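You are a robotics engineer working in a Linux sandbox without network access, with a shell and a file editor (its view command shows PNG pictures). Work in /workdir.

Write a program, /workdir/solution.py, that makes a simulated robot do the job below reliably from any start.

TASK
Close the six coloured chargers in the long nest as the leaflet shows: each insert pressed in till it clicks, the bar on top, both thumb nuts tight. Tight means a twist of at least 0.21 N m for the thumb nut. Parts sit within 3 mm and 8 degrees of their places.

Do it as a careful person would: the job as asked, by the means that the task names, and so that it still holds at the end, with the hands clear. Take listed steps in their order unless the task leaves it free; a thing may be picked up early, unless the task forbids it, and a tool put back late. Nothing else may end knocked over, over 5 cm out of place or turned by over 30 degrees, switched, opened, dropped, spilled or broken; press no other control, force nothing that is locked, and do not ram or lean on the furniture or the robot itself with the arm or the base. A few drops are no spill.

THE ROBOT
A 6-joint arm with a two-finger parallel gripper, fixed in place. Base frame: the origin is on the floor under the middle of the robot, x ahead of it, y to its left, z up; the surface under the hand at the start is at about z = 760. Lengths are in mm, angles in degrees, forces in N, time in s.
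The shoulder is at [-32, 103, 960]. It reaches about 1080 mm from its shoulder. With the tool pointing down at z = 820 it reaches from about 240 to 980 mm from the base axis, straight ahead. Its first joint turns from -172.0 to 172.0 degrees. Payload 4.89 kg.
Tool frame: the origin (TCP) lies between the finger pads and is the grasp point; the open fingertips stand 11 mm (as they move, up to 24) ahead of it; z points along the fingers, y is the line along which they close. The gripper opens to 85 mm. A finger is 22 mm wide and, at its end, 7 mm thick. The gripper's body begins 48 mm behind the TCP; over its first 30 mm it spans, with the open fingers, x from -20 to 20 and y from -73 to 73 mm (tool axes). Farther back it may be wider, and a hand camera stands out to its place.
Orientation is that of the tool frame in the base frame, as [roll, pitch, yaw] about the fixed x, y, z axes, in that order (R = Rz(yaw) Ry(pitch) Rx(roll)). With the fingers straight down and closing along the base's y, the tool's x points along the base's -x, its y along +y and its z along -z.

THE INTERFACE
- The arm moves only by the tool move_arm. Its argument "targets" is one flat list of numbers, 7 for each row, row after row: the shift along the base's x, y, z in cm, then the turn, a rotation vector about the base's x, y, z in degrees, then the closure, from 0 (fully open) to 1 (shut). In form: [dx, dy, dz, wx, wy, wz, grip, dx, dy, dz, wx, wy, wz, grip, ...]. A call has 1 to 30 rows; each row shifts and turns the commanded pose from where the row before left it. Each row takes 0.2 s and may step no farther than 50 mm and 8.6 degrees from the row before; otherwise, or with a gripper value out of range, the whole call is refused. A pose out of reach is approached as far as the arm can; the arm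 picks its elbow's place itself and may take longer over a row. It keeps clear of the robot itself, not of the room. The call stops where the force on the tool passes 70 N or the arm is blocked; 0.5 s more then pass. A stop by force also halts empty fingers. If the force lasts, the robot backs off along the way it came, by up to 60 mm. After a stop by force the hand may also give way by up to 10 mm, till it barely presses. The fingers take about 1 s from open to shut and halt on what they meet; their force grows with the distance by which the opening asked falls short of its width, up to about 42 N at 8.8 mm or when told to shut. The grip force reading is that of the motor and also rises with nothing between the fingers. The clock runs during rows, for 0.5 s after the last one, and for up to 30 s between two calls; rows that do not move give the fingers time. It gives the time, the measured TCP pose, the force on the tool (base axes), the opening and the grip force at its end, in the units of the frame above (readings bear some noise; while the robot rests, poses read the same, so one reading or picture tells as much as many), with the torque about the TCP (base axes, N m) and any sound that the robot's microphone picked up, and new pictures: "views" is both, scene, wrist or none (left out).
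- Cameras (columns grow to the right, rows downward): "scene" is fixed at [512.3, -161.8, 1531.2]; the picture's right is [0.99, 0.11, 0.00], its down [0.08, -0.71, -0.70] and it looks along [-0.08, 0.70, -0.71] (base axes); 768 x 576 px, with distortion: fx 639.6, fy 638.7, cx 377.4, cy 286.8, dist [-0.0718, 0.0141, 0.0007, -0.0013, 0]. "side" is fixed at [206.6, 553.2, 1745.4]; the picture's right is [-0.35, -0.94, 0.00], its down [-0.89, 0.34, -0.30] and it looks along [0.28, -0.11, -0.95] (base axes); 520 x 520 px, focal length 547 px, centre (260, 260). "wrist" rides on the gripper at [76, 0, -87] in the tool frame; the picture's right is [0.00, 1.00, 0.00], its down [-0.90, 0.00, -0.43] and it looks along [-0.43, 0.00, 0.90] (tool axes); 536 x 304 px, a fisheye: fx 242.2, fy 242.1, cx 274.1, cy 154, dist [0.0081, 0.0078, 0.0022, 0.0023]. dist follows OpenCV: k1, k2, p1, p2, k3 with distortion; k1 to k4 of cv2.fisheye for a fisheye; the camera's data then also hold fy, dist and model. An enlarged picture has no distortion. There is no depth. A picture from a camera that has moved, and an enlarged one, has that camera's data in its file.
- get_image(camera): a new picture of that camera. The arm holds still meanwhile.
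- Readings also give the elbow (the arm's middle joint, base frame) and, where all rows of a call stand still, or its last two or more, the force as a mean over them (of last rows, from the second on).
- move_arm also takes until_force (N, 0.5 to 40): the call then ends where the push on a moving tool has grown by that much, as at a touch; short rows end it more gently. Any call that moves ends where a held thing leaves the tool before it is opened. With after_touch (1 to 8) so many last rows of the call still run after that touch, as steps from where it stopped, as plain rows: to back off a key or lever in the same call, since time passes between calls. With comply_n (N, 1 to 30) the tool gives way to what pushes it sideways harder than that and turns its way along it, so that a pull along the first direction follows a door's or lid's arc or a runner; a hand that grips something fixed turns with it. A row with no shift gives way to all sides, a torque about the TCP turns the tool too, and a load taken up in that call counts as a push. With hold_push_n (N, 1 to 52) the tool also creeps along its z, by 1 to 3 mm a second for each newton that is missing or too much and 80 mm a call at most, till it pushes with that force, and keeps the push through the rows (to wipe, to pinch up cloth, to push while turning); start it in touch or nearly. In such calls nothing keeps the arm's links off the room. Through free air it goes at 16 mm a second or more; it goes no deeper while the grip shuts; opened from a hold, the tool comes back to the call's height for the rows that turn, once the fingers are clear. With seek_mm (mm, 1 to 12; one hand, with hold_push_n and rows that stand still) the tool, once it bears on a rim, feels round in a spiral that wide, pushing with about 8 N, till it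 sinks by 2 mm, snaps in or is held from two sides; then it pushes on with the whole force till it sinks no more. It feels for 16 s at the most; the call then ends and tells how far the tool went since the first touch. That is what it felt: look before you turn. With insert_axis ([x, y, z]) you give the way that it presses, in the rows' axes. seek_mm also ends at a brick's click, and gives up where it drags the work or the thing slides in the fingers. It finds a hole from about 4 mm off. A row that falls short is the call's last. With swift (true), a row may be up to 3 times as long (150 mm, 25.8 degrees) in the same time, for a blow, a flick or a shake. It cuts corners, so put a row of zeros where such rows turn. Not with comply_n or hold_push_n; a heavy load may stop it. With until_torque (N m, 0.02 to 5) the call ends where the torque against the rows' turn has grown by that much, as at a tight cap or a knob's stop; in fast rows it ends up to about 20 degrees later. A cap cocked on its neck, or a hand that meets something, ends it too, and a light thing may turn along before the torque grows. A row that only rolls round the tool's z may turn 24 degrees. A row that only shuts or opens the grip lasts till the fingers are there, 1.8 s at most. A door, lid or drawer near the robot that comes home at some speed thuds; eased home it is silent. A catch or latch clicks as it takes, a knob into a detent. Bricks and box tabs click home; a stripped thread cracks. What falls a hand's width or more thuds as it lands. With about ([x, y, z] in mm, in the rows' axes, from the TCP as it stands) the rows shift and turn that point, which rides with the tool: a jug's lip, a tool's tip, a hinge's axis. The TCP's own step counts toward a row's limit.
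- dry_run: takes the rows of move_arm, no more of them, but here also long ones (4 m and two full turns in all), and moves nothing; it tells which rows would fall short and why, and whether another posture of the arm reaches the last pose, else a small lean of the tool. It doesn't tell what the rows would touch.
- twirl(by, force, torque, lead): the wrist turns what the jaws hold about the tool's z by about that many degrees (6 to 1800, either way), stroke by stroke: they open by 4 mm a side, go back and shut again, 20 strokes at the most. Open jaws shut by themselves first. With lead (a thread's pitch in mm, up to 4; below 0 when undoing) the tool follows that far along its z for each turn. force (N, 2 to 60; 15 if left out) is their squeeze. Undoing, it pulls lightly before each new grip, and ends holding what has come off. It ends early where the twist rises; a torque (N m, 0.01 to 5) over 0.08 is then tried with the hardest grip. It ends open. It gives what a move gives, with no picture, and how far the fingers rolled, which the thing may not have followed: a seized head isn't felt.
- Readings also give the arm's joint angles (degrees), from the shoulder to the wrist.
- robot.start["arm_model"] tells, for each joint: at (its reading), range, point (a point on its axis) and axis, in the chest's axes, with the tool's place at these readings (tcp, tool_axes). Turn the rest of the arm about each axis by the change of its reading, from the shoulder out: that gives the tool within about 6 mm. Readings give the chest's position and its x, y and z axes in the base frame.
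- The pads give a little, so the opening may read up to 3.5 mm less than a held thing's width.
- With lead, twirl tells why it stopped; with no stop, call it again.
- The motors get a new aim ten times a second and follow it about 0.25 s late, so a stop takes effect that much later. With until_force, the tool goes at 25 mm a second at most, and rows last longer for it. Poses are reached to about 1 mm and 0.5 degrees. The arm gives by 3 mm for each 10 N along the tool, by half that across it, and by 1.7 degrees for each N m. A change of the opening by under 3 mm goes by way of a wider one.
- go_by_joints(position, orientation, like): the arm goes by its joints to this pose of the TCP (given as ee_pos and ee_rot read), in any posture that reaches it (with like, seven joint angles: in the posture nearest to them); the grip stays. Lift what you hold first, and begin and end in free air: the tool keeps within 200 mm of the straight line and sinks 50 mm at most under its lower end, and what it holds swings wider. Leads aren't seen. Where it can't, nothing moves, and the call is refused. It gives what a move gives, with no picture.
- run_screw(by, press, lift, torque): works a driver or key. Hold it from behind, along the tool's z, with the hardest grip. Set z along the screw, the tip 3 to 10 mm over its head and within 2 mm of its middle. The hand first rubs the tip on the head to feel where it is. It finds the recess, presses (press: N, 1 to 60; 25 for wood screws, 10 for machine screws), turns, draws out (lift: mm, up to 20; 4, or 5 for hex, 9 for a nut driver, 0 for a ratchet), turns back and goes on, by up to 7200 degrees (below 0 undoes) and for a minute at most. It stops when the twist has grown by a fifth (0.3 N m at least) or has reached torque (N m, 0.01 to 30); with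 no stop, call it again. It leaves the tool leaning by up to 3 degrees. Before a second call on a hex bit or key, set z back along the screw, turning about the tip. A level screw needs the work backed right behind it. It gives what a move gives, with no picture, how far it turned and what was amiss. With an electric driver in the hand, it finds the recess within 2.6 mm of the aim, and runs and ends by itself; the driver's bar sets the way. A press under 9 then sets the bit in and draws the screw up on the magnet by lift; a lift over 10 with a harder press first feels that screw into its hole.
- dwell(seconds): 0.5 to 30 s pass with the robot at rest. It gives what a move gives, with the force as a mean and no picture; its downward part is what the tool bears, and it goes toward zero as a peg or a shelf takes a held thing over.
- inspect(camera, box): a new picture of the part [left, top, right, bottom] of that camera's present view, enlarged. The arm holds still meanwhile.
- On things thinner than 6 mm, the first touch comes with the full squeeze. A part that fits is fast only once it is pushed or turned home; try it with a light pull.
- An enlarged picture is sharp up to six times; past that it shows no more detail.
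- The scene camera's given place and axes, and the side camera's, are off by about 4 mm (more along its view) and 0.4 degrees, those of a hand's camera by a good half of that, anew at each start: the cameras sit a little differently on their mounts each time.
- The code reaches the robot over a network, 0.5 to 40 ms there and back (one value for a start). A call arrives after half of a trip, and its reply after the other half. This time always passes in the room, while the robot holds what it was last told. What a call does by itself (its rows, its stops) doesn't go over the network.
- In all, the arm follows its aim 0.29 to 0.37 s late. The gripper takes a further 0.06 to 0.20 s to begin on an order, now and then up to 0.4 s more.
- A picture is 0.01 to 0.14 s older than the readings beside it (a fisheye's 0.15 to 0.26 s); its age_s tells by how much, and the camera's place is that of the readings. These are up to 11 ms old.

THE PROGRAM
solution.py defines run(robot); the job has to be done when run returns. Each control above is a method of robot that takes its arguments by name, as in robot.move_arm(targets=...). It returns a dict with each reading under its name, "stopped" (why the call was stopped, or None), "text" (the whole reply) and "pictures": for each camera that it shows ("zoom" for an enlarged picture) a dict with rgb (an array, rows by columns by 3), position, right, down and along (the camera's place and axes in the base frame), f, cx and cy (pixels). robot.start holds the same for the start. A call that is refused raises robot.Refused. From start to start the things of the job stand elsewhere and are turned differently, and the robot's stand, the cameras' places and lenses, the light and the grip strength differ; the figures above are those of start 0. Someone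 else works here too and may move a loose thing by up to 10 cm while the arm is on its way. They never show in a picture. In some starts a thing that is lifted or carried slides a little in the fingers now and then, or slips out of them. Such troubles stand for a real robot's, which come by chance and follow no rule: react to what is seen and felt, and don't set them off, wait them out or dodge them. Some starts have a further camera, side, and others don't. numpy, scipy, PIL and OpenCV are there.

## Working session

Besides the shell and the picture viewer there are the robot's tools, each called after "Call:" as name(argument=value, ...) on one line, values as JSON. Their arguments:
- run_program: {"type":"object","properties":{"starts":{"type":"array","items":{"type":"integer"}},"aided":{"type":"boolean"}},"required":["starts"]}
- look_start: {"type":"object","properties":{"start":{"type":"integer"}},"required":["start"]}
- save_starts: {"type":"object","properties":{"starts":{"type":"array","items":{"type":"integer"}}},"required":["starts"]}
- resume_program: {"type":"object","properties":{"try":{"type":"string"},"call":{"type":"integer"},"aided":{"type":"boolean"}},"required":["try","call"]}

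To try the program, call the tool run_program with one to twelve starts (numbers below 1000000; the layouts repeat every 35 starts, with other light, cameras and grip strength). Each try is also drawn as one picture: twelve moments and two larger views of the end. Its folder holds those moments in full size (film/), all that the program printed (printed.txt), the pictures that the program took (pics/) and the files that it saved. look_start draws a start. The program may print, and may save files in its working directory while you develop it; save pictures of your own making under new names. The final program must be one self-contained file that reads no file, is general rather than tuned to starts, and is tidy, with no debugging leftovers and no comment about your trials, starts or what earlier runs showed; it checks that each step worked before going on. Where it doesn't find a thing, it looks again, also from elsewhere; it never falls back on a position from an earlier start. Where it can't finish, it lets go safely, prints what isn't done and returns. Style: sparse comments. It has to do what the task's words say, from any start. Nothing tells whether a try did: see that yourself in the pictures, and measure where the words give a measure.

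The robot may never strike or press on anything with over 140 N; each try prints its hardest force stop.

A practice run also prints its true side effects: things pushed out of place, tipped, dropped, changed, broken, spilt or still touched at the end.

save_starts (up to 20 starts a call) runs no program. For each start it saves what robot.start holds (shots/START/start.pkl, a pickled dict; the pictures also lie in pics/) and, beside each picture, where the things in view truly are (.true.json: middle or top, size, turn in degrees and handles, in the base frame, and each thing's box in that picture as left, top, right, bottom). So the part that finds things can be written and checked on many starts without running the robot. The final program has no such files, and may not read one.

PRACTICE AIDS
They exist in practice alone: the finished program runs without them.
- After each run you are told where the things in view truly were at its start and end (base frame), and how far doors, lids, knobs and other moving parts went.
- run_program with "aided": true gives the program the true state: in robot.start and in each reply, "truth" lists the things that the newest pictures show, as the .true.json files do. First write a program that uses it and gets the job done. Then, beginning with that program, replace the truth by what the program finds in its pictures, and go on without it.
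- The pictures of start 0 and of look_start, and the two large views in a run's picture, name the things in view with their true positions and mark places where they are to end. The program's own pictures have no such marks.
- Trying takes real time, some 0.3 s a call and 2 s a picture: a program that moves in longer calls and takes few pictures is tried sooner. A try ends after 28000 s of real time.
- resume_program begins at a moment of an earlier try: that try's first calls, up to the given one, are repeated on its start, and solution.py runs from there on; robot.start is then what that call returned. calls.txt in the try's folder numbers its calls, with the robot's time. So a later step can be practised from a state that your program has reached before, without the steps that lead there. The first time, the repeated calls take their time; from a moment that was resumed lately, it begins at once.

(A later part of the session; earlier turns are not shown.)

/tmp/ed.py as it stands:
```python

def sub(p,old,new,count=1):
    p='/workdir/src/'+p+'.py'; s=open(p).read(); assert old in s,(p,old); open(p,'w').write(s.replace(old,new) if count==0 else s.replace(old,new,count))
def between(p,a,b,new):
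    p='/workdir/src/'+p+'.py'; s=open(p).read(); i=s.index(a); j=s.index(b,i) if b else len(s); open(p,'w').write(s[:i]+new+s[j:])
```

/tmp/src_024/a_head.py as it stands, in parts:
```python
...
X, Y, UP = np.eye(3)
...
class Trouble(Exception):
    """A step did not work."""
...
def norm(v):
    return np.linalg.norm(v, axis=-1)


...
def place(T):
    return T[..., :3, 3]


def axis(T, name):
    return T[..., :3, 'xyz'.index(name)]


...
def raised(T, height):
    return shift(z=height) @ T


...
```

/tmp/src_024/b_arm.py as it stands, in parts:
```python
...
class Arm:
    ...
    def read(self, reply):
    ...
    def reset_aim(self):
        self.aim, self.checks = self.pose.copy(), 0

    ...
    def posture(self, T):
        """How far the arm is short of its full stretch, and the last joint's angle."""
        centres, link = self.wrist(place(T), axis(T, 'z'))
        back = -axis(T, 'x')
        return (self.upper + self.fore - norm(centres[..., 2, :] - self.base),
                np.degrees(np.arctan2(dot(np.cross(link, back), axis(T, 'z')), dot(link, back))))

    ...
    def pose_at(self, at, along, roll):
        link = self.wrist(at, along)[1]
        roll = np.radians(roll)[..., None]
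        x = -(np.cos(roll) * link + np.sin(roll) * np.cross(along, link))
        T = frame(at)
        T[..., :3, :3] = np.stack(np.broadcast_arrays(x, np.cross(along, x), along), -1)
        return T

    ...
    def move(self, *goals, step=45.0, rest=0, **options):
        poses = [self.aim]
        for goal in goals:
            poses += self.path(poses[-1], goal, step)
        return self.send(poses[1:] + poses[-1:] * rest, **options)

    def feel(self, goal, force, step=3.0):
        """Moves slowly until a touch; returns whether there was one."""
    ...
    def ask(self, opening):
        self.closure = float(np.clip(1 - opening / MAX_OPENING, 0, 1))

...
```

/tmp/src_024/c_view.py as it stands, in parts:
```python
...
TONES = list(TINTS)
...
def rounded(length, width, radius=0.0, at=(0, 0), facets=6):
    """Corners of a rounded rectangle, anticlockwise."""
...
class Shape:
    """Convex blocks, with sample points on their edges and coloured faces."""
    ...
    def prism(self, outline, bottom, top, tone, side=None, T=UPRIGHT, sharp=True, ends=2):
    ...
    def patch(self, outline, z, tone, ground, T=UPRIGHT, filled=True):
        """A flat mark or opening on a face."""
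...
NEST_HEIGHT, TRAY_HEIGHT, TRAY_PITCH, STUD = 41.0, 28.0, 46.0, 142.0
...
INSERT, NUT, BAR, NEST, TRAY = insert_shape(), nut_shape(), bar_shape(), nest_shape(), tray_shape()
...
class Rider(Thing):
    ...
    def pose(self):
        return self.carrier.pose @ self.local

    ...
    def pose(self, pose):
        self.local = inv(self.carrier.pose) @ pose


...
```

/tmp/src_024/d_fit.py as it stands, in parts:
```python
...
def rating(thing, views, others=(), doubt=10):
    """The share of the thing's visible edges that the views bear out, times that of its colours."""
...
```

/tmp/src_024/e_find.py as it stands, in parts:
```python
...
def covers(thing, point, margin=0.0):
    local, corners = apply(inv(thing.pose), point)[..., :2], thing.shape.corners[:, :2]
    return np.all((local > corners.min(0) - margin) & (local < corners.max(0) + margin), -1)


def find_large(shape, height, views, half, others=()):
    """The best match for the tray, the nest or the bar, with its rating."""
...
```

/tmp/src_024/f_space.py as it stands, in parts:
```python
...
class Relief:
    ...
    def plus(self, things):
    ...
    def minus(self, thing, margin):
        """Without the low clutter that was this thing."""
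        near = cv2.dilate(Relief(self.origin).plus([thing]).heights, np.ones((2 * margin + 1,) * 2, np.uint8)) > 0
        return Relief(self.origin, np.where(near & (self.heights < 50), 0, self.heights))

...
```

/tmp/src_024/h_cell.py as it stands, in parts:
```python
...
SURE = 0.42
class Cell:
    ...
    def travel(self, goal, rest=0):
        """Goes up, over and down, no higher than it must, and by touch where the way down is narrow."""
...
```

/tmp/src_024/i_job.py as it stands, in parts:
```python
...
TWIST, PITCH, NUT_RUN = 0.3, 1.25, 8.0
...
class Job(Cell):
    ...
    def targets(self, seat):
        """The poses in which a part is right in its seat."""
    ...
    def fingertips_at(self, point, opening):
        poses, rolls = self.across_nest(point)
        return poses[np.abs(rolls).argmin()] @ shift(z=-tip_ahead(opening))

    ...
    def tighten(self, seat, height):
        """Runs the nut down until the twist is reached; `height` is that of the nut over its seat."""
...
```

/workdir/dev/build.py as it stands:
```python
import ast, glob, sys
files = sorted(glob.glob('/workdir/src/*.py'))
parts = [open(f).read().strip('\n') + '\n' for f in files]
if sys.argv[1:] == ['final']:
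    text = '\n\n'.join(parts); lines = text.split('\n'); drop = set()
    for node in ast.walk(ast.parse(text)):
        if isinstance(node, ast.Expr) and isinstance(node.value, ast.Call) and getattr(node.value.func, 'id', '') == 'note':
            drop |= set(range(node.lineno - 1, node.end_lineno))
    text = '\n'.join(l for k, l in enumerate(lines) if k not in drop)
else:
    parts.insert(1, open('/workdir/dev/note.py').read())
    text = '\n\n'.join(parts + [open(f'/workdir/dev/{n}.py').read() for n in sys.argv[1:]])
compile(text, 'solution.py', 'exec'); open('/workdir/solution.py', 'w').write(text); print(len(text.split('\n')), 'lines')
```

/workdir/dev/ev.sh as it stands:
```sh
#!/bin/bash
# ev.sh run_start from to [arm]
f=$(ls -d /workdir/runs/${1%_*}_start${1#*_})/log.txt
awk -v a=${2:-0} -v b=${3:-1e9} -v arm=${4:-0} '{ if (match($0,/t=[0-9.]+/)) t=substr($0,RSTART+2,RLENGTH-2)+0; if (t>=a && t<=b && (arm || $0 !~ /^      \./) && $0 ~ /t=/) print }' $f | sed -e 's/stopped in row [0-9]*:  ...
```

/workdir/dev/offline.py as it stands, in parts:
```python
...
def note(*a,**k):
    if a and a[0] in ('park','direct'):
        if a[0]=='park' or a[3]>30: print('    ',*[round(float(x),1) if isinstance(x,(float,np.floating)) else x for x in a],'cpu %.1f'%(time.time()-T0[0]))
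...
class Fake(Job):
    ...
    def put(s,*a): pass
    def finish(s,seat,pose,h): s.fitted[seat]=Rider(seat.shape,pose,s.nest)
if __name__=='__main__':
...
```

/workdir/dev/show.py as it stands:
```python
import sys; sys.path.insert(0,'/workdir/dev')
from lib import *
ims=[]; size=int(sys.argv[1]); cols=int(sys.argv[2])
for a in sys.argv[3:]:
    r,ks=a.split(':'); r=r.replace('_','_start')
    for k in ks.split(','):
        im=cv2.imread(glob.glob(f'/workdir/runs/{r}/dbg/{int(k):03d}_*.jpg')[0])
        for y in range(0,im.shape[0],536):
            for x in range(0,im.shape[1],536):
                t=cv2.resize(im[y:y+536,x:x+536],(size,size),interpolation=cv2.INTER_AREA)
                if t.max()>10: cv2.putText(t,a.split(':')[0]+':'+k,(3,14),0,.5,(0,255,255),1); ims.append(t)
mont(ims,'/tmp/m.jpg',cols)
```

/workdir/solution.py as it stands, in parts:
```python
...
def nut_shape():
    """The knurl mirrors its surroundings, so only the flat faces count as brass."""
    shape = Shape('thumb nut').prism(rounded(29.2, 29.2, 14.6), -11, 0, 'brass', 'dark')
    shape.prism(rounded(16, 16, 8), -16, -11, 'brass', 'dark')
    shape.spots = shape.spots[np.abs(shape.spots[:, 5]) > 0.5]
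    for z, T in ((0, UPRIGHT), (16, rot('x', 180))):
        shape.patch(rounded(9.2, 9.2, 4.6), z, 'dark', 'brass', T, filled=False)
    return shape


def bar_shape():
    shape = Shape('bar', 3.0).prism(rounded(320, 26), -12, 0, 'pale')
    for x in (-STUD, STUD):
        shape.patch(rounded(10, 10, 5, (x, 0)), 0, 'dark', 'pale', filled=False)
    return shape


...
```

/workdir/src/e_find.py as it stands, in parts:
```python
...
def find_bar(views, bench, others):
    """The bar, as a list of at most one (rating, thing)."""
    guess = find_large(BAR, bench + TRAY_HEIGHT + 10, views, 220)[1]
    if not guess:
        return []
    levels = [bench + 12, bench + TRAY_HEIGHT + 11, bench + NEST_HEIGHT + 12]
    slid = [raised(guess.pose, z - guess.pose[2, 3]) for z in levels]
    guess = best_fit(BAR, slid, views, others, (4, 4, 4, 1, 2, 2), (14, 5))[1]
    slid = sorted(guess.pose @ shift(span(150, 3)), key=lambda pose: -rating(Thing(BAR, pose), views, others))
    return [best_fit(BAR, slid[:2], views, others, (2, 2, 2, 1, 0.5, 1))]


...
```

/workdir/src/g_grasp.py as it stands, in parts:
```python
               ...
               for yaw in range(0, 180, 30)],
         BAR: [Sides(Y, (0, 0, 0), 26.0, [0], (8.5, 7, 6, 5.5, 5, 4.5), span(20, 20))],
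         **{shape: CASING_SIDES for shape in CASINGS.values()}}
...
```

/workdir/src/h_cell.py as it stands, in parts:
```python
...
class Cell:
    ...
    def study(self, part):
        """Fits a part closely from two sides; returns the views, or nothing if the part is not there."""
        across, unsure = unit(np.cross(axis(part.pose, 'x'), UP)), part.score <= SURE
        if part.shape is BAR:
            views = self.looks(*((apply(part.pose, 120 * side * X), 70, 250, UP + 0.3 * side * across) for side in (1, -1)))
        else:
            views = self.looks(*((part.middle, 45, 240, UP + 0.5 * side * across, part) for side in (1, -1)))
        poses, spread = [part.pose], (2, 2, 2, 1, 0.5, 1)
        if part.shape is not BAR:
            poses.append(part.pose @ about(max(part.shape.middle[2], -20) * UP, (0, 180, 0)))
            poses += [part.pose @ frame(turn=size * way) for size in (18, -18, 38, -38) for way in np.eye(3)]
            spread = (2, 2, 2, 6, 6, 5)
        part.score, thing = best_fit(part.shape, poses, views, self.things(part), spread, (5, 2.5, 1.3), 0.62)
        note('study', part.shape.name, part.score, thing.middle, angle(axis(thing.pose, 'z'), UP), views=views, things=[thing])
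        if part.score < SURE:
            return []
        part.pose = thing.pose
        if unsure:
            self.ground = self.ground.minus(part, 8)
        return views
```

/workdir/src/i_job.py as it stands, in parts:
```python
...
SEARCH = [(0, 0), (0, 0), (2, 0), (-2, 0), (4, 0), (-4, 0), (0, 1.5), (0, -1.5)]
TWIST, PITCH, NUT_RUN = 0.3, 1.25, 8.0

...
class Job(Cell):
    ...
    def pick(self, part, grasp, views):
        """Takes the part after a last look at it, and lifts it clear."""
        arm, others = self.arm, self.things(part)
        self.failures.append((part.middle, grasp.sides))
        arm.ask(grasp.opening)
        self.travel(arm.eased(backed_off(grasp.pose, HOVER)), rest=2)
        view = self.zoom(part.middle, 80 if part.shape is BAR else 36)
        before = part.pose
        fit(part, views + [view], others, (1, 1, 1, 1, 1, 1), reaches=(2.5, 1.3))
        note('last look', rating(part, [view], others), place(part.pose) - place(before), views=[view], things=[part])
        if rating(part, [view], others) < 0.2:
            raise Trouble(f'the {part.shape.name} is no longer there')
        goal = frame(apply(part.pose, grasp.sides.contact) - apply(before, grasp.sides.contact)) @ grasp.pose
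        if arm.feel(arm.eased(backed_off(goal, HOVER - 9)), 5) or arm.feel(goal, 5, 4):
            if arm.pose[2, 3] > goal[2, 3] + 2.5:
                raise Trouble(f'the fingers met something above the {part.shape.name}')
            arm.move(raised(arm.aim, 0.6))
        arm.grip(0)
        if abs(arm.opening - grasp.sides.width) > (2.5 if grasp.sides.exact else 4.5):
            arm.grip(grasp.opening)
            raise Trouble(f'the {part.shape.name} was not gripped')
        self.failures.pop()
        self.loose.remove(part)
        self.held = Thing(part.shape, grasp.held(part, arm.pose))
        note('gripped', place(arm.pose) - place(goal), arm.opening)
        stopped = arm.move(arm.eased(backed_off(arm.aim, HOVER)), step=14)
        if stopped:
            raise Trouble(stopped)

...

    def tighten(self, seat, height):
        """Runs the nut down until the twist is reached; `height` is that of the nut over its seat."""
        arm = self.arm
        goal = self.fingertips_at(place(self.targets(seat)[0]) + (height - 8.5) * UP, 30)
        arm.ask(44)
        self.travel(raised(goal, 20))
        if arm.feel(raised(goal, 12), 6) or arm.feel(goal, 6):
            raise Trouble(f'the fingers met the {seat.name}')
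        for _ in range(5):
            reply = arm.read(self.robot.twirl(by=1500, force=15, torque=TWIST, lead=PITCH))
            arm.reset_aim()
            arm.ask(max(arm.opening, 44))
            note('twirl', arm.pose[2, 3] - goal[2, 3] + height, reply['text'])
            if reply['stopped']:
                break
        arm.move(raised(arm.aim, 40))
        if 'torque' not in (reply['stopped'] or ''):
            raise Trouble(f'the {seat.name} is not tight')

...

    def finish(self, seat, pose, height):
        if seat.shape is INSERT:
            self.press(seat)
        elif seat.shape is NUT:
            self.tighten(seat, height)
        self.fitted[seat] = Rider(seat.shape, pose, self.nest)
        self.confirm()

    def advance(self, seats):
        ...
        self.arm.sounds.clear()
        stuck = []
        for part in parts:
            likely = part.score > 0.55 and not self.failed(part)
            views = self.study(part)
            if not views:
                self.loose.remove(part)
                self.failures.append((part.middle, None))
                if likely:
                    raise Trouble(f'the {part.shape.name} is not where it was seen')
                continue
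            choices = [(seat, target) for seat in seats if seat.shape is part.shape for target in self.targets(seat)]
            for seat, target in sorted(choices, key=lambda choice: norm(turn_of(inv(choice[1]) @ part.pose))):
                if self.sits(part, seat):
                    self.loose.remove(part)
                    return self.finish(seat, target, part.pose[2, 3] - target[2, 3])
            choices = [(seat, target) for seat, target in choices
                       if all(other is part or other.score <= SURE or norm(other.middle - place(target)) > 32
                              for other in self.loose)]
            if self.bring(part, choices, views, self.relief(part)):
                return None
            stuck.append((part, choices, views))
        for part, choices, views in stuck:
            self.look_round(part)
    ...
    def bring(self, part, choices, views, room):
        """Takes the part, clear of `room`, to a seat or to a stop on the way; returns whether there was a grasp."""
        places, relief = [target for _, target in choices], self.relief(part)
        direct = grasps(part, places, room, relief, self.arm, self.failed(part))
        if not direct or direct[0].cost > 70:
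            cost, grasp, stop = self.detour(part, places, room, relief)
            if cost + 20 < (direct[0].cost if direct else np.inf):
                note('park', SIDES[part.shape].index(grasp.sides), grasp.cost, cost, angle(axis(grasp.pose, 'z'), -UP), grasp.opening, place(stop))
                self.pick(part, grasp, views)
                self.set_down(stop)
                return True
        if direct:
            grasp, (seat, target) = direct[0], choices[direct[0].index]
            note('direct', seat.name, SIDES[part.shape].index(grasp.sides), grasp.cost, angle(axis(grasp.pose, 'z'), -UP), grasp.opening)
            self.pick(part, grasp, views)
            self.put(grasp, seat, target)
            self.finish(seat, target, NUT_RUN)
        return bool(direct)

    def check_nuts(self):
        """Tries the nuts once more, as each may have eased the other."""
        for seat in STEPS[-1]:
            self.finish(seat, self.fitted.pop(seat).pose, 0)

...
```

```bash
cd /workdir; W=330 dev/ev.sh 024_8 1150 1520 | grep -v confirm; grep -h "study bar" runs/02[234]*/log.txt | sed -e 's/.*study bar//' | cut -c1-100; python3 dev/show.py 400 3 024_4:61,63 024_18:69,70
```

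```text
t=1153 lowered (0, 0) 3 -2.73 [0.34 0.2 ]
t=1167 [094] study thumb nut 0.68 [664.76 483.43 791.95] 0.28 | truth thumb nut [-0.24 -0.57 -1.05] yaw -45.0 tilt 0
t=1167 direct thumb nut 1 0 0.08 0.28 41.7
t=1172 [095] last look 0.71 [ 0.03 -0.1 -0.19] | truth thumb nut [-0.22 -0.67 -1.24] yaw -45.0 tilt 0
t=1177 gripped [-0.45 -0.04 0. ] 30.2
t=1182 [096] hold 0.91 [ 0.67 -0.25 -0.71] [-0.26 -0.7 -0.14] | truth thumb nut [-1.04 -1.15 -0.72] yaw -92.0 tilt 1
t=1187 lowered (0, 0) 3 8.41 [-0.15 -0.55]
t=1263 twirl 7.8 time: 1262.6
t=1327 twirl 6.0 time: 1327.3
t=1372 twirl 9.0 time: 1371.9
t=1373 TROUBLE the thumb nut 1 is not tight
t=1393 [097] survey [('thumb nut', 0.67, ([-157., -61., 7.])), ('thumb nut', 0.63, ([-153., -214., 69.]))]
t=1408 [098] study thumb nut 0.72 [423.51 685.07 794.96] 0.63 | truth thumb nut [ 0.51 0.07 -1.04] yaw 170.0 tilt 0
t=1408 direct thumb nut 2 0 0.19 0.63 41.7
t=1411 [099] last look 0.69 [-0.03 0.05 -0.09] | truth thumb nut [ 0.47 0.12 -1.12] yaw 170.0 tilt 0
t=1416 gripped [-0.37 -0.26 -0.21] 29.0
t=1420 [100] hold 0.83 [ 0.83 0.17 -0.69] [-0.43 -0.62 0.15] | truth thumb nut [ 0.67 0.7 -0.34] yaw 122.0 tilt 0
t=1426 lowered (0, 0) 3 11.19 [ 0.36 -0.62]
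t=1431 seek stopped in row 2: it sank and bears again, or is held from two sides; the commanded pose is now the measured one
t=1509 twirl 6.4 time: 1508.6
 0.94 [624.34 592.75 790.06] 0.64 | truth clamp bar [ 0.34 -0.25 -1.94] yaw -45.0 tilt 0
 0.98 [730.72 699.76 789.16] 0.35 | truth clamp bar [ 0.72  0.76 -2.84] yaw -45.0 tilt 0
 0.98 [730.75 699.65 789.31] 0.29 | truth clamp bar [ 0.75  0.65 -2.69] yaw -45.0 tilt 0
 0.98 [730.77 699.49 789.24] 0.17 | truth clamp bar [ 0.77  0.49 -2.76] yaw -45.0 tilt 0
 0.97 [730.88 699.71 789.12] 0.34 | truth clamp bar [ 0.88  0.71 -2.88] yaw -45.0 tilt 0
 0.98 [730.78 699.74 789.3 ] 0.2 | truth clamp bar [ 0.78  0.74 -2.7 ] yaw -45.0 tilt 0
 0.98 [730.94 699.73 789.26] 0.09 | truth clamp bar [ 0.94  0.73 -2.74] yaw -45.0 tilt 0
 0.98 [730.84 699.6  789.29] 0.2 | truth clamp bar [ 0.84  0.6  -2.71] yaw -45.0 tilt 0
 0.98 [730.9  699.55 789.2 ] 0.11 | truth clamp bar [ 0.9   0.55 -2.8 ] yaw -45.0 tilt 0
 0.97 [800.36 629.33 790.24] 0.19 | truth clamp bar [-0.64  0.33 -1.76] yaw -45.0 tilt 0
 0.97 [800.82 629.56 790.07] 0.33 | truth clamp bar [-0.18  0.56 -1.93] yaw -45.0 tilt 0
 0.96 [801.25 629.77 789.76] 0.23 | truth clamp bar [ 0.25  0.77 -2.24] yaw -45.0 tilt 0
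 0.96 [800.91 629.7  789.74] 0.25 | truth clamp bar [-0.09  0.7  -2.26] yaw -45.0 tilt 0
 0.96 [800.92 629.67 789.67] 0.29 | truth clamp bar [-0.08  0.67 -2.33] yaw -45.0 tilt 0
 0.96 [800.82 629.69 789.96] 0.3 | truth clamp bar [-0.18  0.69 -2.04] yaw -45.0 tilt 0
 0.97 [800.81 629.71 790.39] 0.23 | truth clamp bar [-0.19  0.71 -1.61] yaw -45.0 tilt 0
 0.96 [726.85 619.5  812.87] 0.34 | truth clamp bar [-0.15  1.5  -2.13] yaw -45.0 tilt 0
 0.97 [648.55 621.18 789.77] 0.15 | truth clamp bar [-0.45  0.18 -2.23] yaw -44.0 tilt 0
 0.91 [600.48 768.72 791.01] 0.35 | truth clamp bar [-0.52  0.72 -2.99] yaw 127.0 tilt 0
 0.89 [659.89 581.86 793.11] 1.37 | truth clamp bar [-0.11 -0.14 -0.89] yaw 137.0 tilt 0
 0.97 [730.5  557.67 789.91] 0.2 | truth clamp bar [ 0.5  -0.33 -2.09] yaw -45.0 tilt 0
 0.97 [801.75 629.21 790.25] 0.26 | truth clamp bar [ 0.75  0.21 -1.75] yaw -45.0 tilt 0
 0.98 [801.64 629.03 789.14] 0.26 | truth clamp bar [ 0.64  0.03 -2.86] yaw -45.0 tilt 0
 0.98 [801.58 628.93 789.65] 0.06 | truth clamp bar [ 0.58 -0.07 -2.35] yaw -45.0 tilt 0
 0.96 [759.78 587.32 791.48] 0.48 | truth clamp bar [ 0.78  0.32 -2.52] yaw -45.0 tilt 0
 0.97 [695.38 593.58 789.38] 0.13 | truth clamp bar [ 0.38  0.58 -2.62] yaw -45.0 tilt 0
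 0.98 [694.64 664.07 789.77] 0.29 | truth clamp bar [-0.36  0.07 -2.23] yaw -45.0 tilt 0
 0.97 [765.75 380.98 789.83] 0.02 | truth clamp bar [-0.25 -0.02 -2.17] yaw -45.0 tilt 0
 0.91 [600.42 768.24 792.05] 0.79 | truth clamp bar [-0.58  0.24 -1.95] yaw 127.0 tilt 0
 0.98 [730.67 699.6  789.89] 0.22 | truth clamp bar [-0.33  0.6  -2.11] yaw -45.0 tilt 0
 0.95 [633.2  603.19 792.3 ] 0.4 | truth clamp bar [ 0.2   0.19 -1.7 ] yaw -44.0 tilt 0
 0.98 [801.44 628.8  789.39] 0.22 | truth clamp bar [ 0.44 -0.2  -2.61] yaw -45.0 tilt 0
 0.98 [801.54 629.06 789.21] 0.36 | truth clamp bar [ 0.54  0.06 -2.79] yaw -45.0 tilt 0
 0.98 [801.57 629.03 789.85] 0.12 | truth clamp bar [ 0.57  0.03 -2.15] yaw -45.0 tilt 0
 0.96 [759.65 587.18 791.89] 0.22 | truth clamp bar [ 0.65  0.18 -2.11] yaw -45.0 tilt 0
 0.96 [694.54 664.26 789.69] 0.35 | truth clamp bar [-0.46  0.26 -2.31] yaw -45.0 tilt 0
 0.93 [624.38 663.9  789.09] 0.11 | truth clamp bar [ 0.38 -0.1  -2.91] yaw -45.0 tilt 0
```

View /tmp/m.jpg

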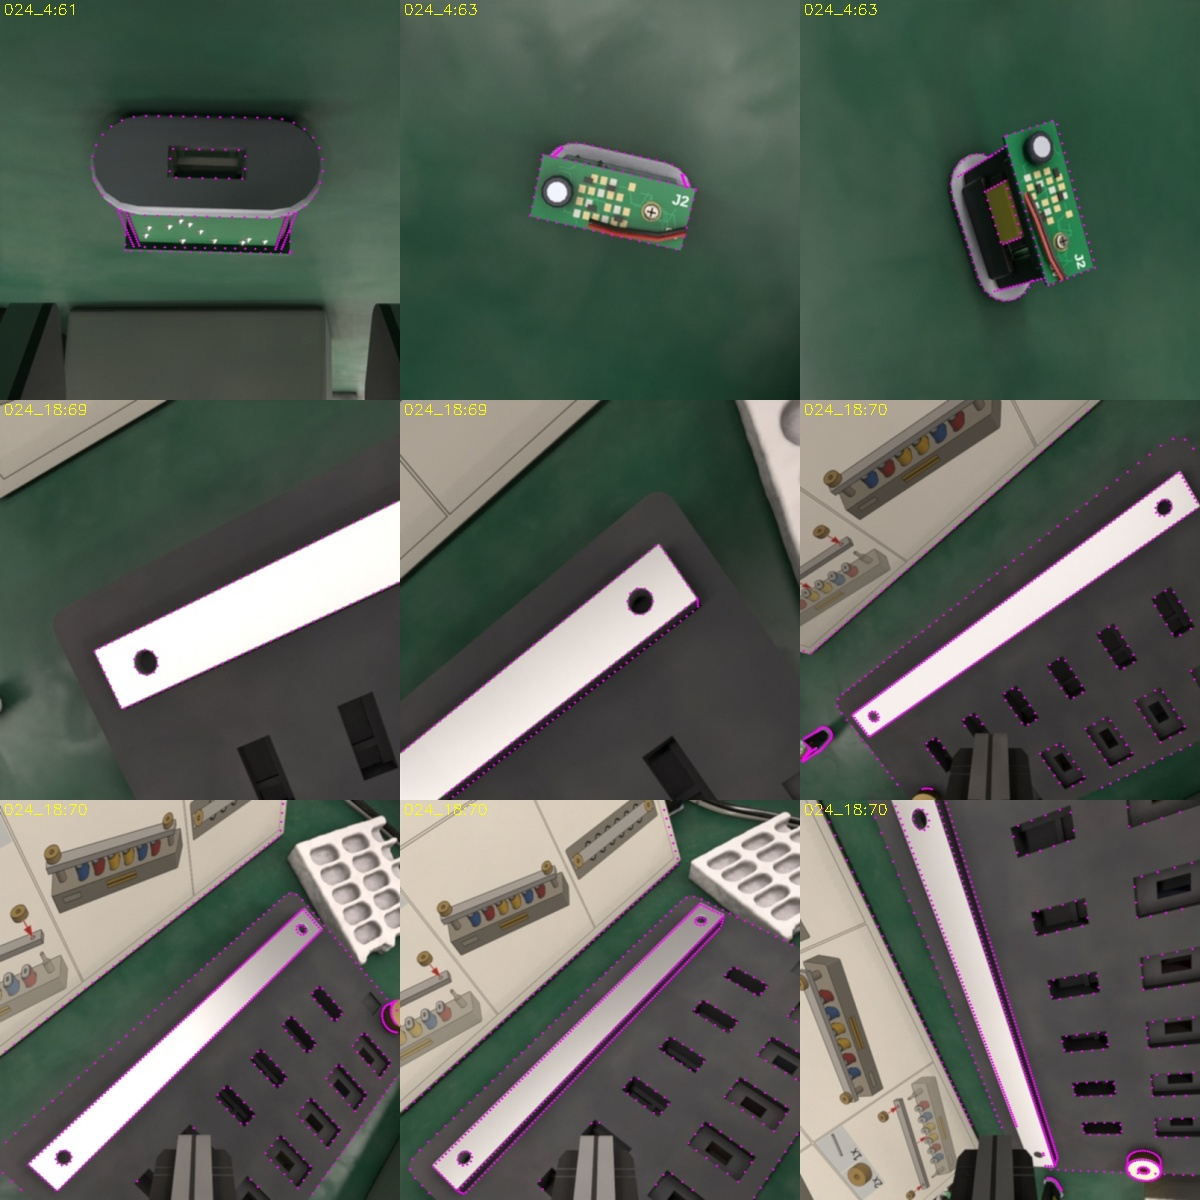

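```bash
cd /workdir; grep -n -A14 "twirl" runs/024_start8/log.txt | grep -v -E "^[0-9]+-(ee_|contact|moment|joint|elbow|chest|finger|width)" | cut -c1-330 | head -90
```

```text
524:t=1263 cpu=237  twirl 7.8 time: 1262.6
528-mean force: [0.01, 0.01, 0.01]
537-strokes: 7
538-      . t=1327.3 [318.5, 572.5, 877.9] [-179.1, -0.1, 83.0] err [ 0.8  0.4 -1.8] F [0.0, 0.8, 0.6] w 44.8  
539:t=1327 cpu=237  twirl 6.0 time: 1327.3
543-mean force: [-0.05, -0.02, 0.12]
552-strokes: 6
553-      . t=1371.9 [317.7, 571.4, 880.9] [179.9, -0.7, 174.5] err [-0.8 -1.1  3. ] F [-0.3, 0.2, -0.1] w 0.1 the grip shut on nothing 
554:t=1372 cpu=237  twirl 9.0 time: 1371.9
558-mean force: [-0.27, -0.97, 1.87]
567-strokes: 3
568-stopped: the grip shut on nothing
--
605:t=1509 cpu=252  twirl 6.4 time: 1508.6
609-mean force: [-0.16, -0.14, 0.0]
618-strokes: 7
619-      . t=1572.4 [510.9, 363.6, 876.1] [179.9, 0.4, 53.2] err [ 0.5 -0.1 -2.2] F [0.3, -0.3, 0.1] w 42.2  
620:t=1572 cpu=252  twirl 4.2 time: 1572.4
624-mean force: [0.23, -0.1, -0.07]
633-strokes: 6
634-      . t=1607.2 [510.6, 363.5, 876.0] [179.9, -0.3, -155.5] err [-0.3 -0.1 -0.1] F [-0.6, -0.2, 0.7] w 42.2 the twist at the wrist rose to the torque asked for 
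635:t=1607 cpu=252  twirl 4.1 time: 1607.2
639-mean force: [0.01, 0.07, 0.04]
648-strokes: 4
649-stopped: the twist at the wrist rose to the torque asked for
--
660:t=1636 cpu=254  twirl -1.0 time: 1636.1
664-mean force: [0.07, -0.08, 0.04]
673-strokes: 2
674-stopped: the twist at the wrist rose to the torque asked for
--
682:t=1658 cpu=255  twirl 0.5 time: 1658.5
686-mean force: [0.09, 0.0, -0.05]
695-strokes: 2
696-stopped: the twist at the wrist rose to the torque asked for
--
704:t=1681 cpu=255  twirl -0.7 time: 1680.9
708-mean force: [-0.01, 0.05, 0.1]
717-strokes: 2
718-stopped: the twist at the wrist rose to the torque asked for
```

```bash
cd /workdir; sed -n '512,572p' runs/024_start8/log.txt | grep -v -E "^(ee_|contact|joint|elbow|chest|finger)" | cut -c1-250; W=200 dev/ev.sh 024_8 1609 1700 0;  grep -h -E "^t=.* twirl" runs/02[34]*/log.txt | awk '{printf "%s:%s ", $1,$4} END {print ""}'; ls runs/024_start8/pics | tail -3
```

```text
      . t=1181.5 [317.3, 571.5, 894.3] [180.0, -0.5, -137.1] err [-0.75 -0.77 -0.14] F [-0.8, 0.6, -1.3] w 30.2  
t=1182 cpu=237 [096] hold 0.91 [ 0.67 -0.25 -0.71] [-0.26 -0.7  -0.14] | truth thumb nut [-1.04 -1.15 -0.72] yaw -92.0 tilt 1
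      . t=1184.4 [318.0, 572.5, 893.4] [-179.9, -1.0, -137.1] err [-0.45 -0.67 -0.34] F [-0.6, -0.7, 0.2] w 30.2  
      . t=1186.1 [318.8, 572.3, 885.3] [-179.9, -1.0, -137.1] err [ 0.35 -0.87  0.56] F [0.0, -0.1, -0.2] w 30.2  
      . t=1187.4 [318.3, 572.6, 878.1] [-179.8, -1.1, -137.1] err [-0.16 -0.55 11.45] F [-1.4, -2.6, -0.8] w 30.2 stopped in row 4: the force on the tool changed by as much as was asked; the commanded pose now lies on the ro 
t=1187 cpu=237  lowered (0, 0) 3 8.41 [-0.15 -0.55]
      . t=1189.2 [318.4, 573.2, 880.8] [-179.9, -1.0, -137.1] err [-0.06  0.05  2.73] F [0.1, -0.2, 0.0] w 36.0  
      . t=1190.2 [318.5, 573.0, 921.7] [-179.9, -1.0, -137.1] err [ 0.14 -0.25  3.63] F [-0.6, 0.7, 0.7] w 36.0  
      . t=1191.6 [317.8, 573.8, 901.0] [-180.0, -0.3, -137.1] err [-0.26  1.45  1.13] F [-0.3, -0.2, -1.1] w 43.9  
      . t=1192.8 [318.9, 573.2, 893.9] [-180.0, -0.3, -137.1] err [0.84 0.85 2.03] F [0.6, -0.4, 0.4] w 43.9  
      . t=1194.5 [317.6, 572.9, 881.0] [179.9, -0.3, -137.1] err [-0.47  0.53  1.1 ] F [-0.1, -0.4, -0.1] w 43.9  
      . t=1262.6 [317.7, 572.1, 879.7] [179.6, -0.1, 82.6] err [-0.36 -0.28 -0.81] F [0.1, -0.1, -0.1] w 44.8  
t=1263 cpu=237  twirl 7.8 time: 1262.6
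mean force: [0.01, 0.01, 0.01]
moment: [-0.01, 0.0, 0.0]
width: 44.8
strokes: 7
      . t=1327.3 [318.5, 572.5, 877.9] [-179.1, -0.1, 83.0] err [ 0.8  0.4 -1.8] F [0.0, 0.8, 0.6] w 44.8  
t=1327 cpu=237  twirl 6.0 time: 1327.3
mean force: [-0.05, -0.02, 0.12]
moment: [0.02, -0.03, 0.01]
width: 44.8
strokes: 6
      . t=1371.9 [317.7, 571.4, 880.9] [179.9, -0.7, 174.5] err [-0.8 -1.1  3. ] F [-0.3, 0.2, -0.1] w 0.1 the grip shut on nothing 
t=1372 cpu=237  twirl 9.0 time: 1371.9
mean force: [-0.27, -0.97, 1.87]
moment: [0.01, 0.0, 0.0]
width: 0.1
strokes: 3
stopped: the grip shut on nothing
      . t=1372.8 [317.9, 573.1, 922.4] [179.9, -0.7, 174.5] err [0.2 1.7 1.5] F [-0.6, -1.1, 0.1] w 44.3  
t=1373 cpu=237  TROUBLE the thumb nut 1 is not tight
      . t=1373.8 [317.5, 572.7, 951.4] [180.0, -0.7, 174.5] err [-0.2  1.4  0.5] F [-0.1, -0.2, 0.2] w 44.3  
      . t=1374.7 [317.5, 572.7, 951.3] [180.0, -0.7, 174.5] err [-0.2  1.4  0.4] F [0.5, -0.4, 1.0] w 44.3  
t=1611 [101] confirm 0.91 [('b
t=1617 [102] study thumb nut 0.7 [317.82 572.11 847.56] 0.68 | truth thumb nut [-0.18 0.11 -1.44] yaw -178.0 tilt 0
t=1636 twirl -1.0 time: 1636.1
t=1639 [103] confirm 0.91 [('b
t=1658 twirl 0.5 time: 1658.5
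t=1662 [104] confirm 0.91 [('b
t=1681 twirl -0.7 time: 1680.9
t=1684 [105] confirm 0.91 [('b
t=786:3.81 t=851:2.01 t=886:1.91 t=998:4.11 t=1063:1.81 t=1099:1.41 t=1123:-0.69 t=1145:0.11 t=850:5.22 t=914:3.62 t=952:3.32 t=1067:6.72 t=1132:3.92 t=1169:4.32 t=1193:-0.18 t=1022:4.91 t=1084:0.71 t=1120:0.81 t=843:4.35 t=907:1.75 t=942:1.55 t=1055:4.85 t=1121:1.55 t=1159:1.35 t=1182:0.35 t=1204:0.35 t=1178:5.41 t=1242:2.31 t=1308:2.81 t=1448:4.61 t=1511:1.11 t=1580:0.21 t=1594:0.71 t=1671:-0.79 t=1685:-0.09 t=1707:0.01 t=1018:5.69 t=1084:3.59 t=1121:3.89 t=1238:6.19 t=1304:4.39 t=1342:3.49 t=1366:0.29 t=1388:-0.41 t=679:5.04 t=746:2.44 t=784:1.94 t=898:3.64 t=964:1.44 t=1001:1.34 t=1024:0.34 t=1045:-0.66 t=984:5.59 t=1051:2.89 t=1089:2.09 t=1200:6.09 t=1265:3.99 t=1302:3.89 t=1325:-0.01 t=1347:-0.01 t=1008:4.81 t=1072:0.71 t=1107:0.31 t=1223:4.31 t=1287:1.01 t=1322:0.31 t=1344:0.61 t=1364:-0.19 t=1060:4.38 t=1123:1.48 t=1190:1.28 t=1205:1.48 t=1313:4.58 t=1377:0.88 t=1412:-0.12 t=1482:-0.82 t=1562:-0.82 t=1578:-0.72 t=1598:-0.42 t=1263:7.8 t=1327:6.0 t=1372:9.0 t=1509:6.4 t=1572:4.2 t=1607:4.1 t=1636:-1.0 t=1658:0.5 t=1681:-0.7 
661_zoom.png
668_zoom.json
668_zoom.png
```

```bash
cd /workdir; W=170 dev/ev.sh 024_15 515 650 0;  W=190 dev/ev.sh 024_15 650 670 1; W=170 dev/ev.sh 024_15 688 790 0
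```

```text
t=520 pressed 15 0.26 ['snap']
t=524 [047] confirm 0.93 [('re
t=533 [048] study insert 0.71 [746.94 760.59 767.45] 87.7 | truth ins [-0.06 -0.41 0.45] yaw -154.0 tilt 87
t=533 park 3 98.12 144.93 30.19 51.0 [388.9 636.61 767.65]
t=542 [049] last look 0.44 [-0. -0.02 -0.07] | truth ins [-0.04 -0.43 0.39] yaw -154.0 tilt 87
t=547 gripped [ 0.15 -0.02 -0.02] 36.7
t=565 [050] study insert 0.62 [409.7 632.62 765.96] 87.6 | truth ins [ 0.7 0.62 -1.04] yaw -104.0 tilt 87
t=565 direct insert 1 1 47.28 57.6 49.0
t=576 [051] last look 0.58 [-0.06 -0.26 -0.02] | truth ins [ 0.65 0.39 -1.08] yaw -104.0 tilt 87
t=581 gripped [ 0.03 -0.52 1.02] 37.2
t=590 [052] hold 0.82 [2.03 0.08 0.36] [ 0.49 -0.09 -0.35] | truth ins [ 0.19 0.32 -1.19] yaw 41.0 tilt 1
t=598 lowered (0, 0) 3 6.89 [0.41 0.03]
t=608 pressed 15 0.36 ['snap']
t=612 [053] confirm 0.93 [('re
t=621 [054] study insert 0.64 [555.34 570.71 765.77] 82.74 | truth ins [-0.66 -0.29 -1.23] yaw 132.0 tilt 87
t=621 park 2 9.36 49.18 7.26 41.6 [389.04 636.58 770.73]
t=629 [055] last look 0.7 [-0.02 0.03 0.05] | truth ins [-0.67 -0.28 -1.2 ] yaw 132.0 tilt 87
t=633 gripped [ 0.78 0.02 -0.47] 32.9
 . t=655.6 [388.9, 639.9, 904.7] [-177.8, 7.4, 171.1] err [ 0.45 -0.62 -0.28] F [0.2, 0.7, -1.4] w 42.8 
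t=656 [056] study insert 0.58 [408.39 632.48 766.09] 87.15 | truth ins [ 0.39 0.48 -0.91] yaw 76.0 tilt 87
t=656 direct insert 2 1 47.15 42.15 49.0
 . t=659.8 [383.8, 638.2, 811.8] [-179.6, 42.5, 166.4] err [-0.15 -0.42 0.12] F [0.8, -0.2, 0.5] w 48.8 
t=660 [057] last look 0.44 [-0.02 -0.14 0.44] | truth ins [ 0.35 0.32 -0.71] yaw 76.0 tilt 87
 . t=661.2 [383.9, 638.2, 802.7] [-179.6, 42.5, 166.4] err [-0.05 -0.22 -0.38] F [0.4, -0.2, 0.5] w 48.8 
 . t=662.9 [384.7, 638.7, 784.3] [-179.6, 42.5, 166.4] err [0.75 0.28 0.23] F [0.8, -0.9, 1.2] w 48.8 
 . t=664.4 [384.6, 638.8, 784.4] [-179.7, 42.5, 166.4] err [0.63 0.37 0.2 ] F [-0.5, 0.4, 0.7] w 37.1 
t=664 gripped [0.69 0.4 0.34] 37.1
 . t=665.5 [384.3, 638.7, 812.2] [-179.6, 42.4, 166.4] err [0.33 0.17 0. ] F [0.0, 0.5, 0.2] w 37.1 
 . t=668.1 [455.2, 574.4, 928.9] [165.4, 12.7, 153.7] err [-106.77 98.37 47.5 ] F [1.8, -1.3, 0.5] w 0.0 stopped in row 11: the held thing left the tool; the commanded pose is now the measur
t=668 TROUBLE stopped in row 11: the held thing left the tool; the commanded pose is now the measured one
 . t=669.1 [449.3, 570.0, 958.0] [165.4, 13.0, 153.9] err [-3. 2.4 0. ] F [-0.5, 0.1, 0.5] w 0.0 
 . t=670.0 [449.4, 570.1, 957.8] [165.4, 13.0, 153.9] err [-2.9 2.5 -0.2] F [0.1, -0.1, 0.6] w 0.0 
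t=688 [058] survey [('bar', 0.96, ([-0., 66., 3.])), ('thumb nut', 0.89, ([158., 3., 6.])), ('thumb nut', 0.84, ([-156., -33., 5.])), ('insert', 0.65, ([-291., -212., -20
t=721 [059] study insert 0.54 [327.19 708.32 766.65] 87.29 | truth ins [ 0.19 0.32 -0.35] yaw 9.0 tilt 87
t=721 park 2 1.64 48.33 2.74 41.6 [335.05 661.89 767.99]
t=728 [060] last look 0.39 [-0.06 0.01 -0.06] | truth ins [ 0.13 0.33 -0.41] yaw 9.0 tilt 87
t=732 gripped [-2.07 1.38 0.45] 32.9
t=757 [061] study insert 0.67 [328.87 682.59 765.94] 87.37 | truth ins [-0.13 0.59 -1.06] yaw -167.0 tilt 87
t=757 direct insert 2 1 47.21 52.37 49.0
t=764 [062] last look 0.5 [-0.08 0.12 0.11] | truth ins [-0.22 0.72 -0.94] yaw -167.0 tilt 87
t=768 gripped [-1.25 0.49 0.67] 37.3
t=778 [063] hold 0.8 [ 1. -0.17 2.05] [-1.51 -0.29 1.94] | truth ins [-0.63 1.53 -1. ] yaw 39.0 tilt 2
t=787 lowered (0, 0) 3 5.69 [-0.64 0.21]
```

```bash
cd /workdir; python3 - <<'EOF'
exec(open('/tmp/ed.py').read())
sub('c_view','''    """The knurl mirrors its surroundings, so only the flat faces count as brass."""''','''    """The knurl mirrors its surroundings, so it counts as brass only where it is seen head-on."""''')
sub('c_view','''    shape.spots = shape.spots[np.abs(shape.spots[:, 5]) > 0.5]
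''','''    shape.spots[:, 3:5] *= 0.28
    shape.spots[:, 6] = TONES.index('brass')
''')
sub('c_view','''    shape = Shape('bar', 3.0).prism(rounded(320, 26), -12, 0, 'pale')
    for x in (-STUD, STUD):
        shape.patch(rounded(10, 10, 5, (x, 0)), 0, 'dark', 'pale', filled=False)
''','''    """Origin on top; the edges that show lie a little lower."""
    shape = Shape('bar', 3.0).prism(rounded(320, 26), -12, -2, 'pale')
    for x in (-STUD, STUD):
        shape.patch(rounded(10, 10, 5, (x, 0)), -2, 'dark', 'pale', filled=False)
''')
sub('e_find',"find_large(BAR, bench + TRAY_HEIGHT + 10,","find_large(BAR, bench + TRAY_HEIGHT + 8,")
sub('g_grasp',"(8.5, 7, 6, 5.5, 5, 4.5)","(9.5, 8, 7, 6, 5.5, 5, 4.5)")
between('h_cell','''        if part.score < SURE:
            return []''',None,'''        if part.score < SURE or (part.shape is INSERT and axis(thing.pose, 'z')[2] < -0.7):
            # Something else, or an insert of the stock, which stands on its cap: it is still in the way.
            if not (unsure or covers(self.tray, part.middle) or covers(self.nest, part.middle)):
                self.ground = self.ground.plus([part if part.score < SURE else thing])
            return []
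        part.pose = thing.pose
        if unsure:
            self.ground = self.ground.minus(part, 8)
        return views
''')
sub('i_job',"                if likely:\n","                if likely and part.score < SURE:\n")
sub('i_job',"if rating(part, [view], others) < 0.2:","if rating(part, [view], others) < 0.1:")
sub('i_job',"        self.failures.pop()\n","        self.failures = [(spot, sides) for spot, sides in self.failures if norm(spot - part.middle) > 12]\n")
sub('i_job',"TWIST, PITCH, NUT_RUN = 0.3, 1.25, 8.0","TWIST, PITCH = 0.3, 1.25")
between('i_job',"    def tighten(","        arm.move(raised(arm.aim, 40))",'''    def tighten(self, seat):
        """Runs the nut down until the twist is reached, with the fingers low enough to hold it all the way."""
        arm = self.arm
        goal = self.fingertips_at(place(self.targets(seat)[0]) - 8.5 * UP, 30)
        arm.ask(44)
        self.travel(raised(goal, 28))
        arm.feel(raised(goal, 20), 6)
        for _ in range(6):
            if arm.feel(arm.pose_at(place(goal), -UP, arm.posture(arm.aim)[1]), 6):
                raise Trouble(f'the fingers met the {seat.name}')
            reply = arm.read(self.robot.twirl(by=1500, force=15, torque=TWIST, lead=PITCH))
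            arm.reset_aim()
            arm.ask(max(arm.opening, 44))
            note('twirl', arm.pose[2, 3] - goal[2, 3], reply['stopped'], reply['text'].split('strokes:')[-1][:3].strip())
            if reply['stopped']:
                break
''')
sub('i_job',"def finish(self, seat, pose, height):","def finish(self, seat, pose):")
sub('i_job',"self.tighten(seat, height)","self.tighten(seat)")
sub('i_job',"return self.finish(seat, target, part.pose[2, 3] - target[2, 3])","return self.finish(seat, target)")
sub('i_job',"self.finish(seat, target, NUT_RUN)","self.finish(seat, target)")
sub('i_job',"self.finish(seat, self.fitted.pop(seat).pose, 0)","self.finish(seat, self.fitted.pop(seat).pose)")
EOF
sed -i 's/def finish(s,seat,pose,h)/def finish(s,seat,pose)/' dev/offline.py; python3 dev/build.py; grep -h "err" runs/024_start15/log.txt | grep -B1 -A1 "torque asked" | cut -c1-150 | head -20; python3 dev/offline.py 024_18 024_15
```

```text
1668 lines
      . t=1050.7 [496.7, 553.4, 874.6] [179.7, 0.3, 70.8] err [-0.4  0.  -2.7] F [-0.6, -0.2, 0.5] w 45.0  
      . t=1089.2 [496.8, 553.8, 873.8] [-179.5, -0.3, -115.0] err [ 0.1  0.4 -0.8] F [0.3, 0.4, 0.6] w 45.2 the twist at the wrist rose to the torque 
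      . t=1090.1 [496.8, 553.6, 913.9] [-179.5, -0.3, -115.0] err [ 0.  -0.2  0.1] F [-0.4, 0.0, 0.4] w 45.2  
--
      . t=1265.4 [679.0, 335.6, 875.7] [179.9, 0.1, 50.9] err [ 0.  -0.4 -2.1] F [0.1, -0.3, -0.1] w 44.9  
      . t=1302.4 [679.1, 335.8, 875.6] [179.6, 0.3, 173.9] err [ 0.1  0.2 -0.1] F [0.8, -0.1, 0.7] w 45.2 the twist at the wrist rose to the torque as
      . t=1303.2 [679.4, 335.7, 915.3] [179.5, 0.4, 173.9] err [ 0.3 -0.1 -0.3] F [0.1, -0.4, -0.3] w 45.2  
--
      . t=1311.5 [497.1, 553.4, 871.7] [179.8, 0.0, -140.5] err [ 0.05 -0.54  0.  ] F [-0.4, -0.3, 0.3] w 44.0  
      . t=1324.7 [497.1, 553.6, 871.7] [179.9, 0.0, -150.3] err [ 0.04 -0.19  0.  ] F [-0.4, -0.7, -0.4] w 43.4 the twist at the wrist rose to the tor
      . t=1326.2 [497.6, 552.6, 911.5] [179.9, 0.1, -150.3] err [ 0.5 -1.  -0.2] F [0.4, 0.0, 0.1] w 43.9  
--
      . t=1334.0 [678.6, 335.6, 871.5] [179.9, 0.0, -140.2] err [-0.06  0.16 -0.24] F [0.8, 0.7, -0.3] w 43.9  
      . t=1346.7 [678.9, 335.4, 871.7] [179.9, 0.0, -145.2] err [ 0.25 -0.08  0.09] F [0.3, 0.3, 0.5] w 41.9 the twist at the wrist rose to the torque
      . t=1348.2 [679.1, 335.5, 911.7] [179.9, -0.1, -145.2] err [0.2 0.1 0. ] F [-0.6, 0.8, 0.1] w 44.6  
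024_18 survey 25s [('red', 0.69), ('yel', 0.69), ('ins', 0.66), ('ins', 0.5), ('ins', 0.46), ('ins', 0.33), ('ins', 0.32), ('ins', 0.27), ('ins', 0.27)] 15
     direct red casing 2 1 36.0 35.1 49.5 cpu 0.1
     park 2 30.5 77.2 12.4 35.1 [528.03 340.45 768.11] cpu 1.9
     direct insert 5 1 46.8 32.6 49.0 cpu 0.2
     look round [-242.    3.  -20.]
     park 3 67.9 114.6 9.9 47.5 [354.06 586.64 768.3 ] cpu 3.1
     direct insert 6 1 46.7 37.3 49.0 cpu 0.2
     park 0 86.9 97.0 14.8 38.0 [759.36 586.34 799.93] cpu 0.3
024_15 survey 24s [('red', 0.66), ('ins', 0.59), ('blu', 0.53), ('ins', 0.5), ('thu', 0.39), ('ins', 0.26)] 15
     park 2 49.1 93.5 10.2 69.0 [361.83 639.52 769.86] cpu 1.1
     direct blue casing 5 1 44.4 39.8 49.5 cpu 0.2
     park 3 103.0 149.5 29.9 47.5 [388.93 636.56 768.18] cpu 2.2
     direct insert 5 1 46.6 41.9 49.0 cpu 0.2
     park 2 2.1 48.6 3.5 41.6 [390.38 623.15 768.42] cpu 3.0
     direct insert 6 1 46.4 51.5 49.0 cpu 0.2
     park 0 81.3 81.3 13.3 38.0 [632.9  601.83 799.83] cpu 0.2
```

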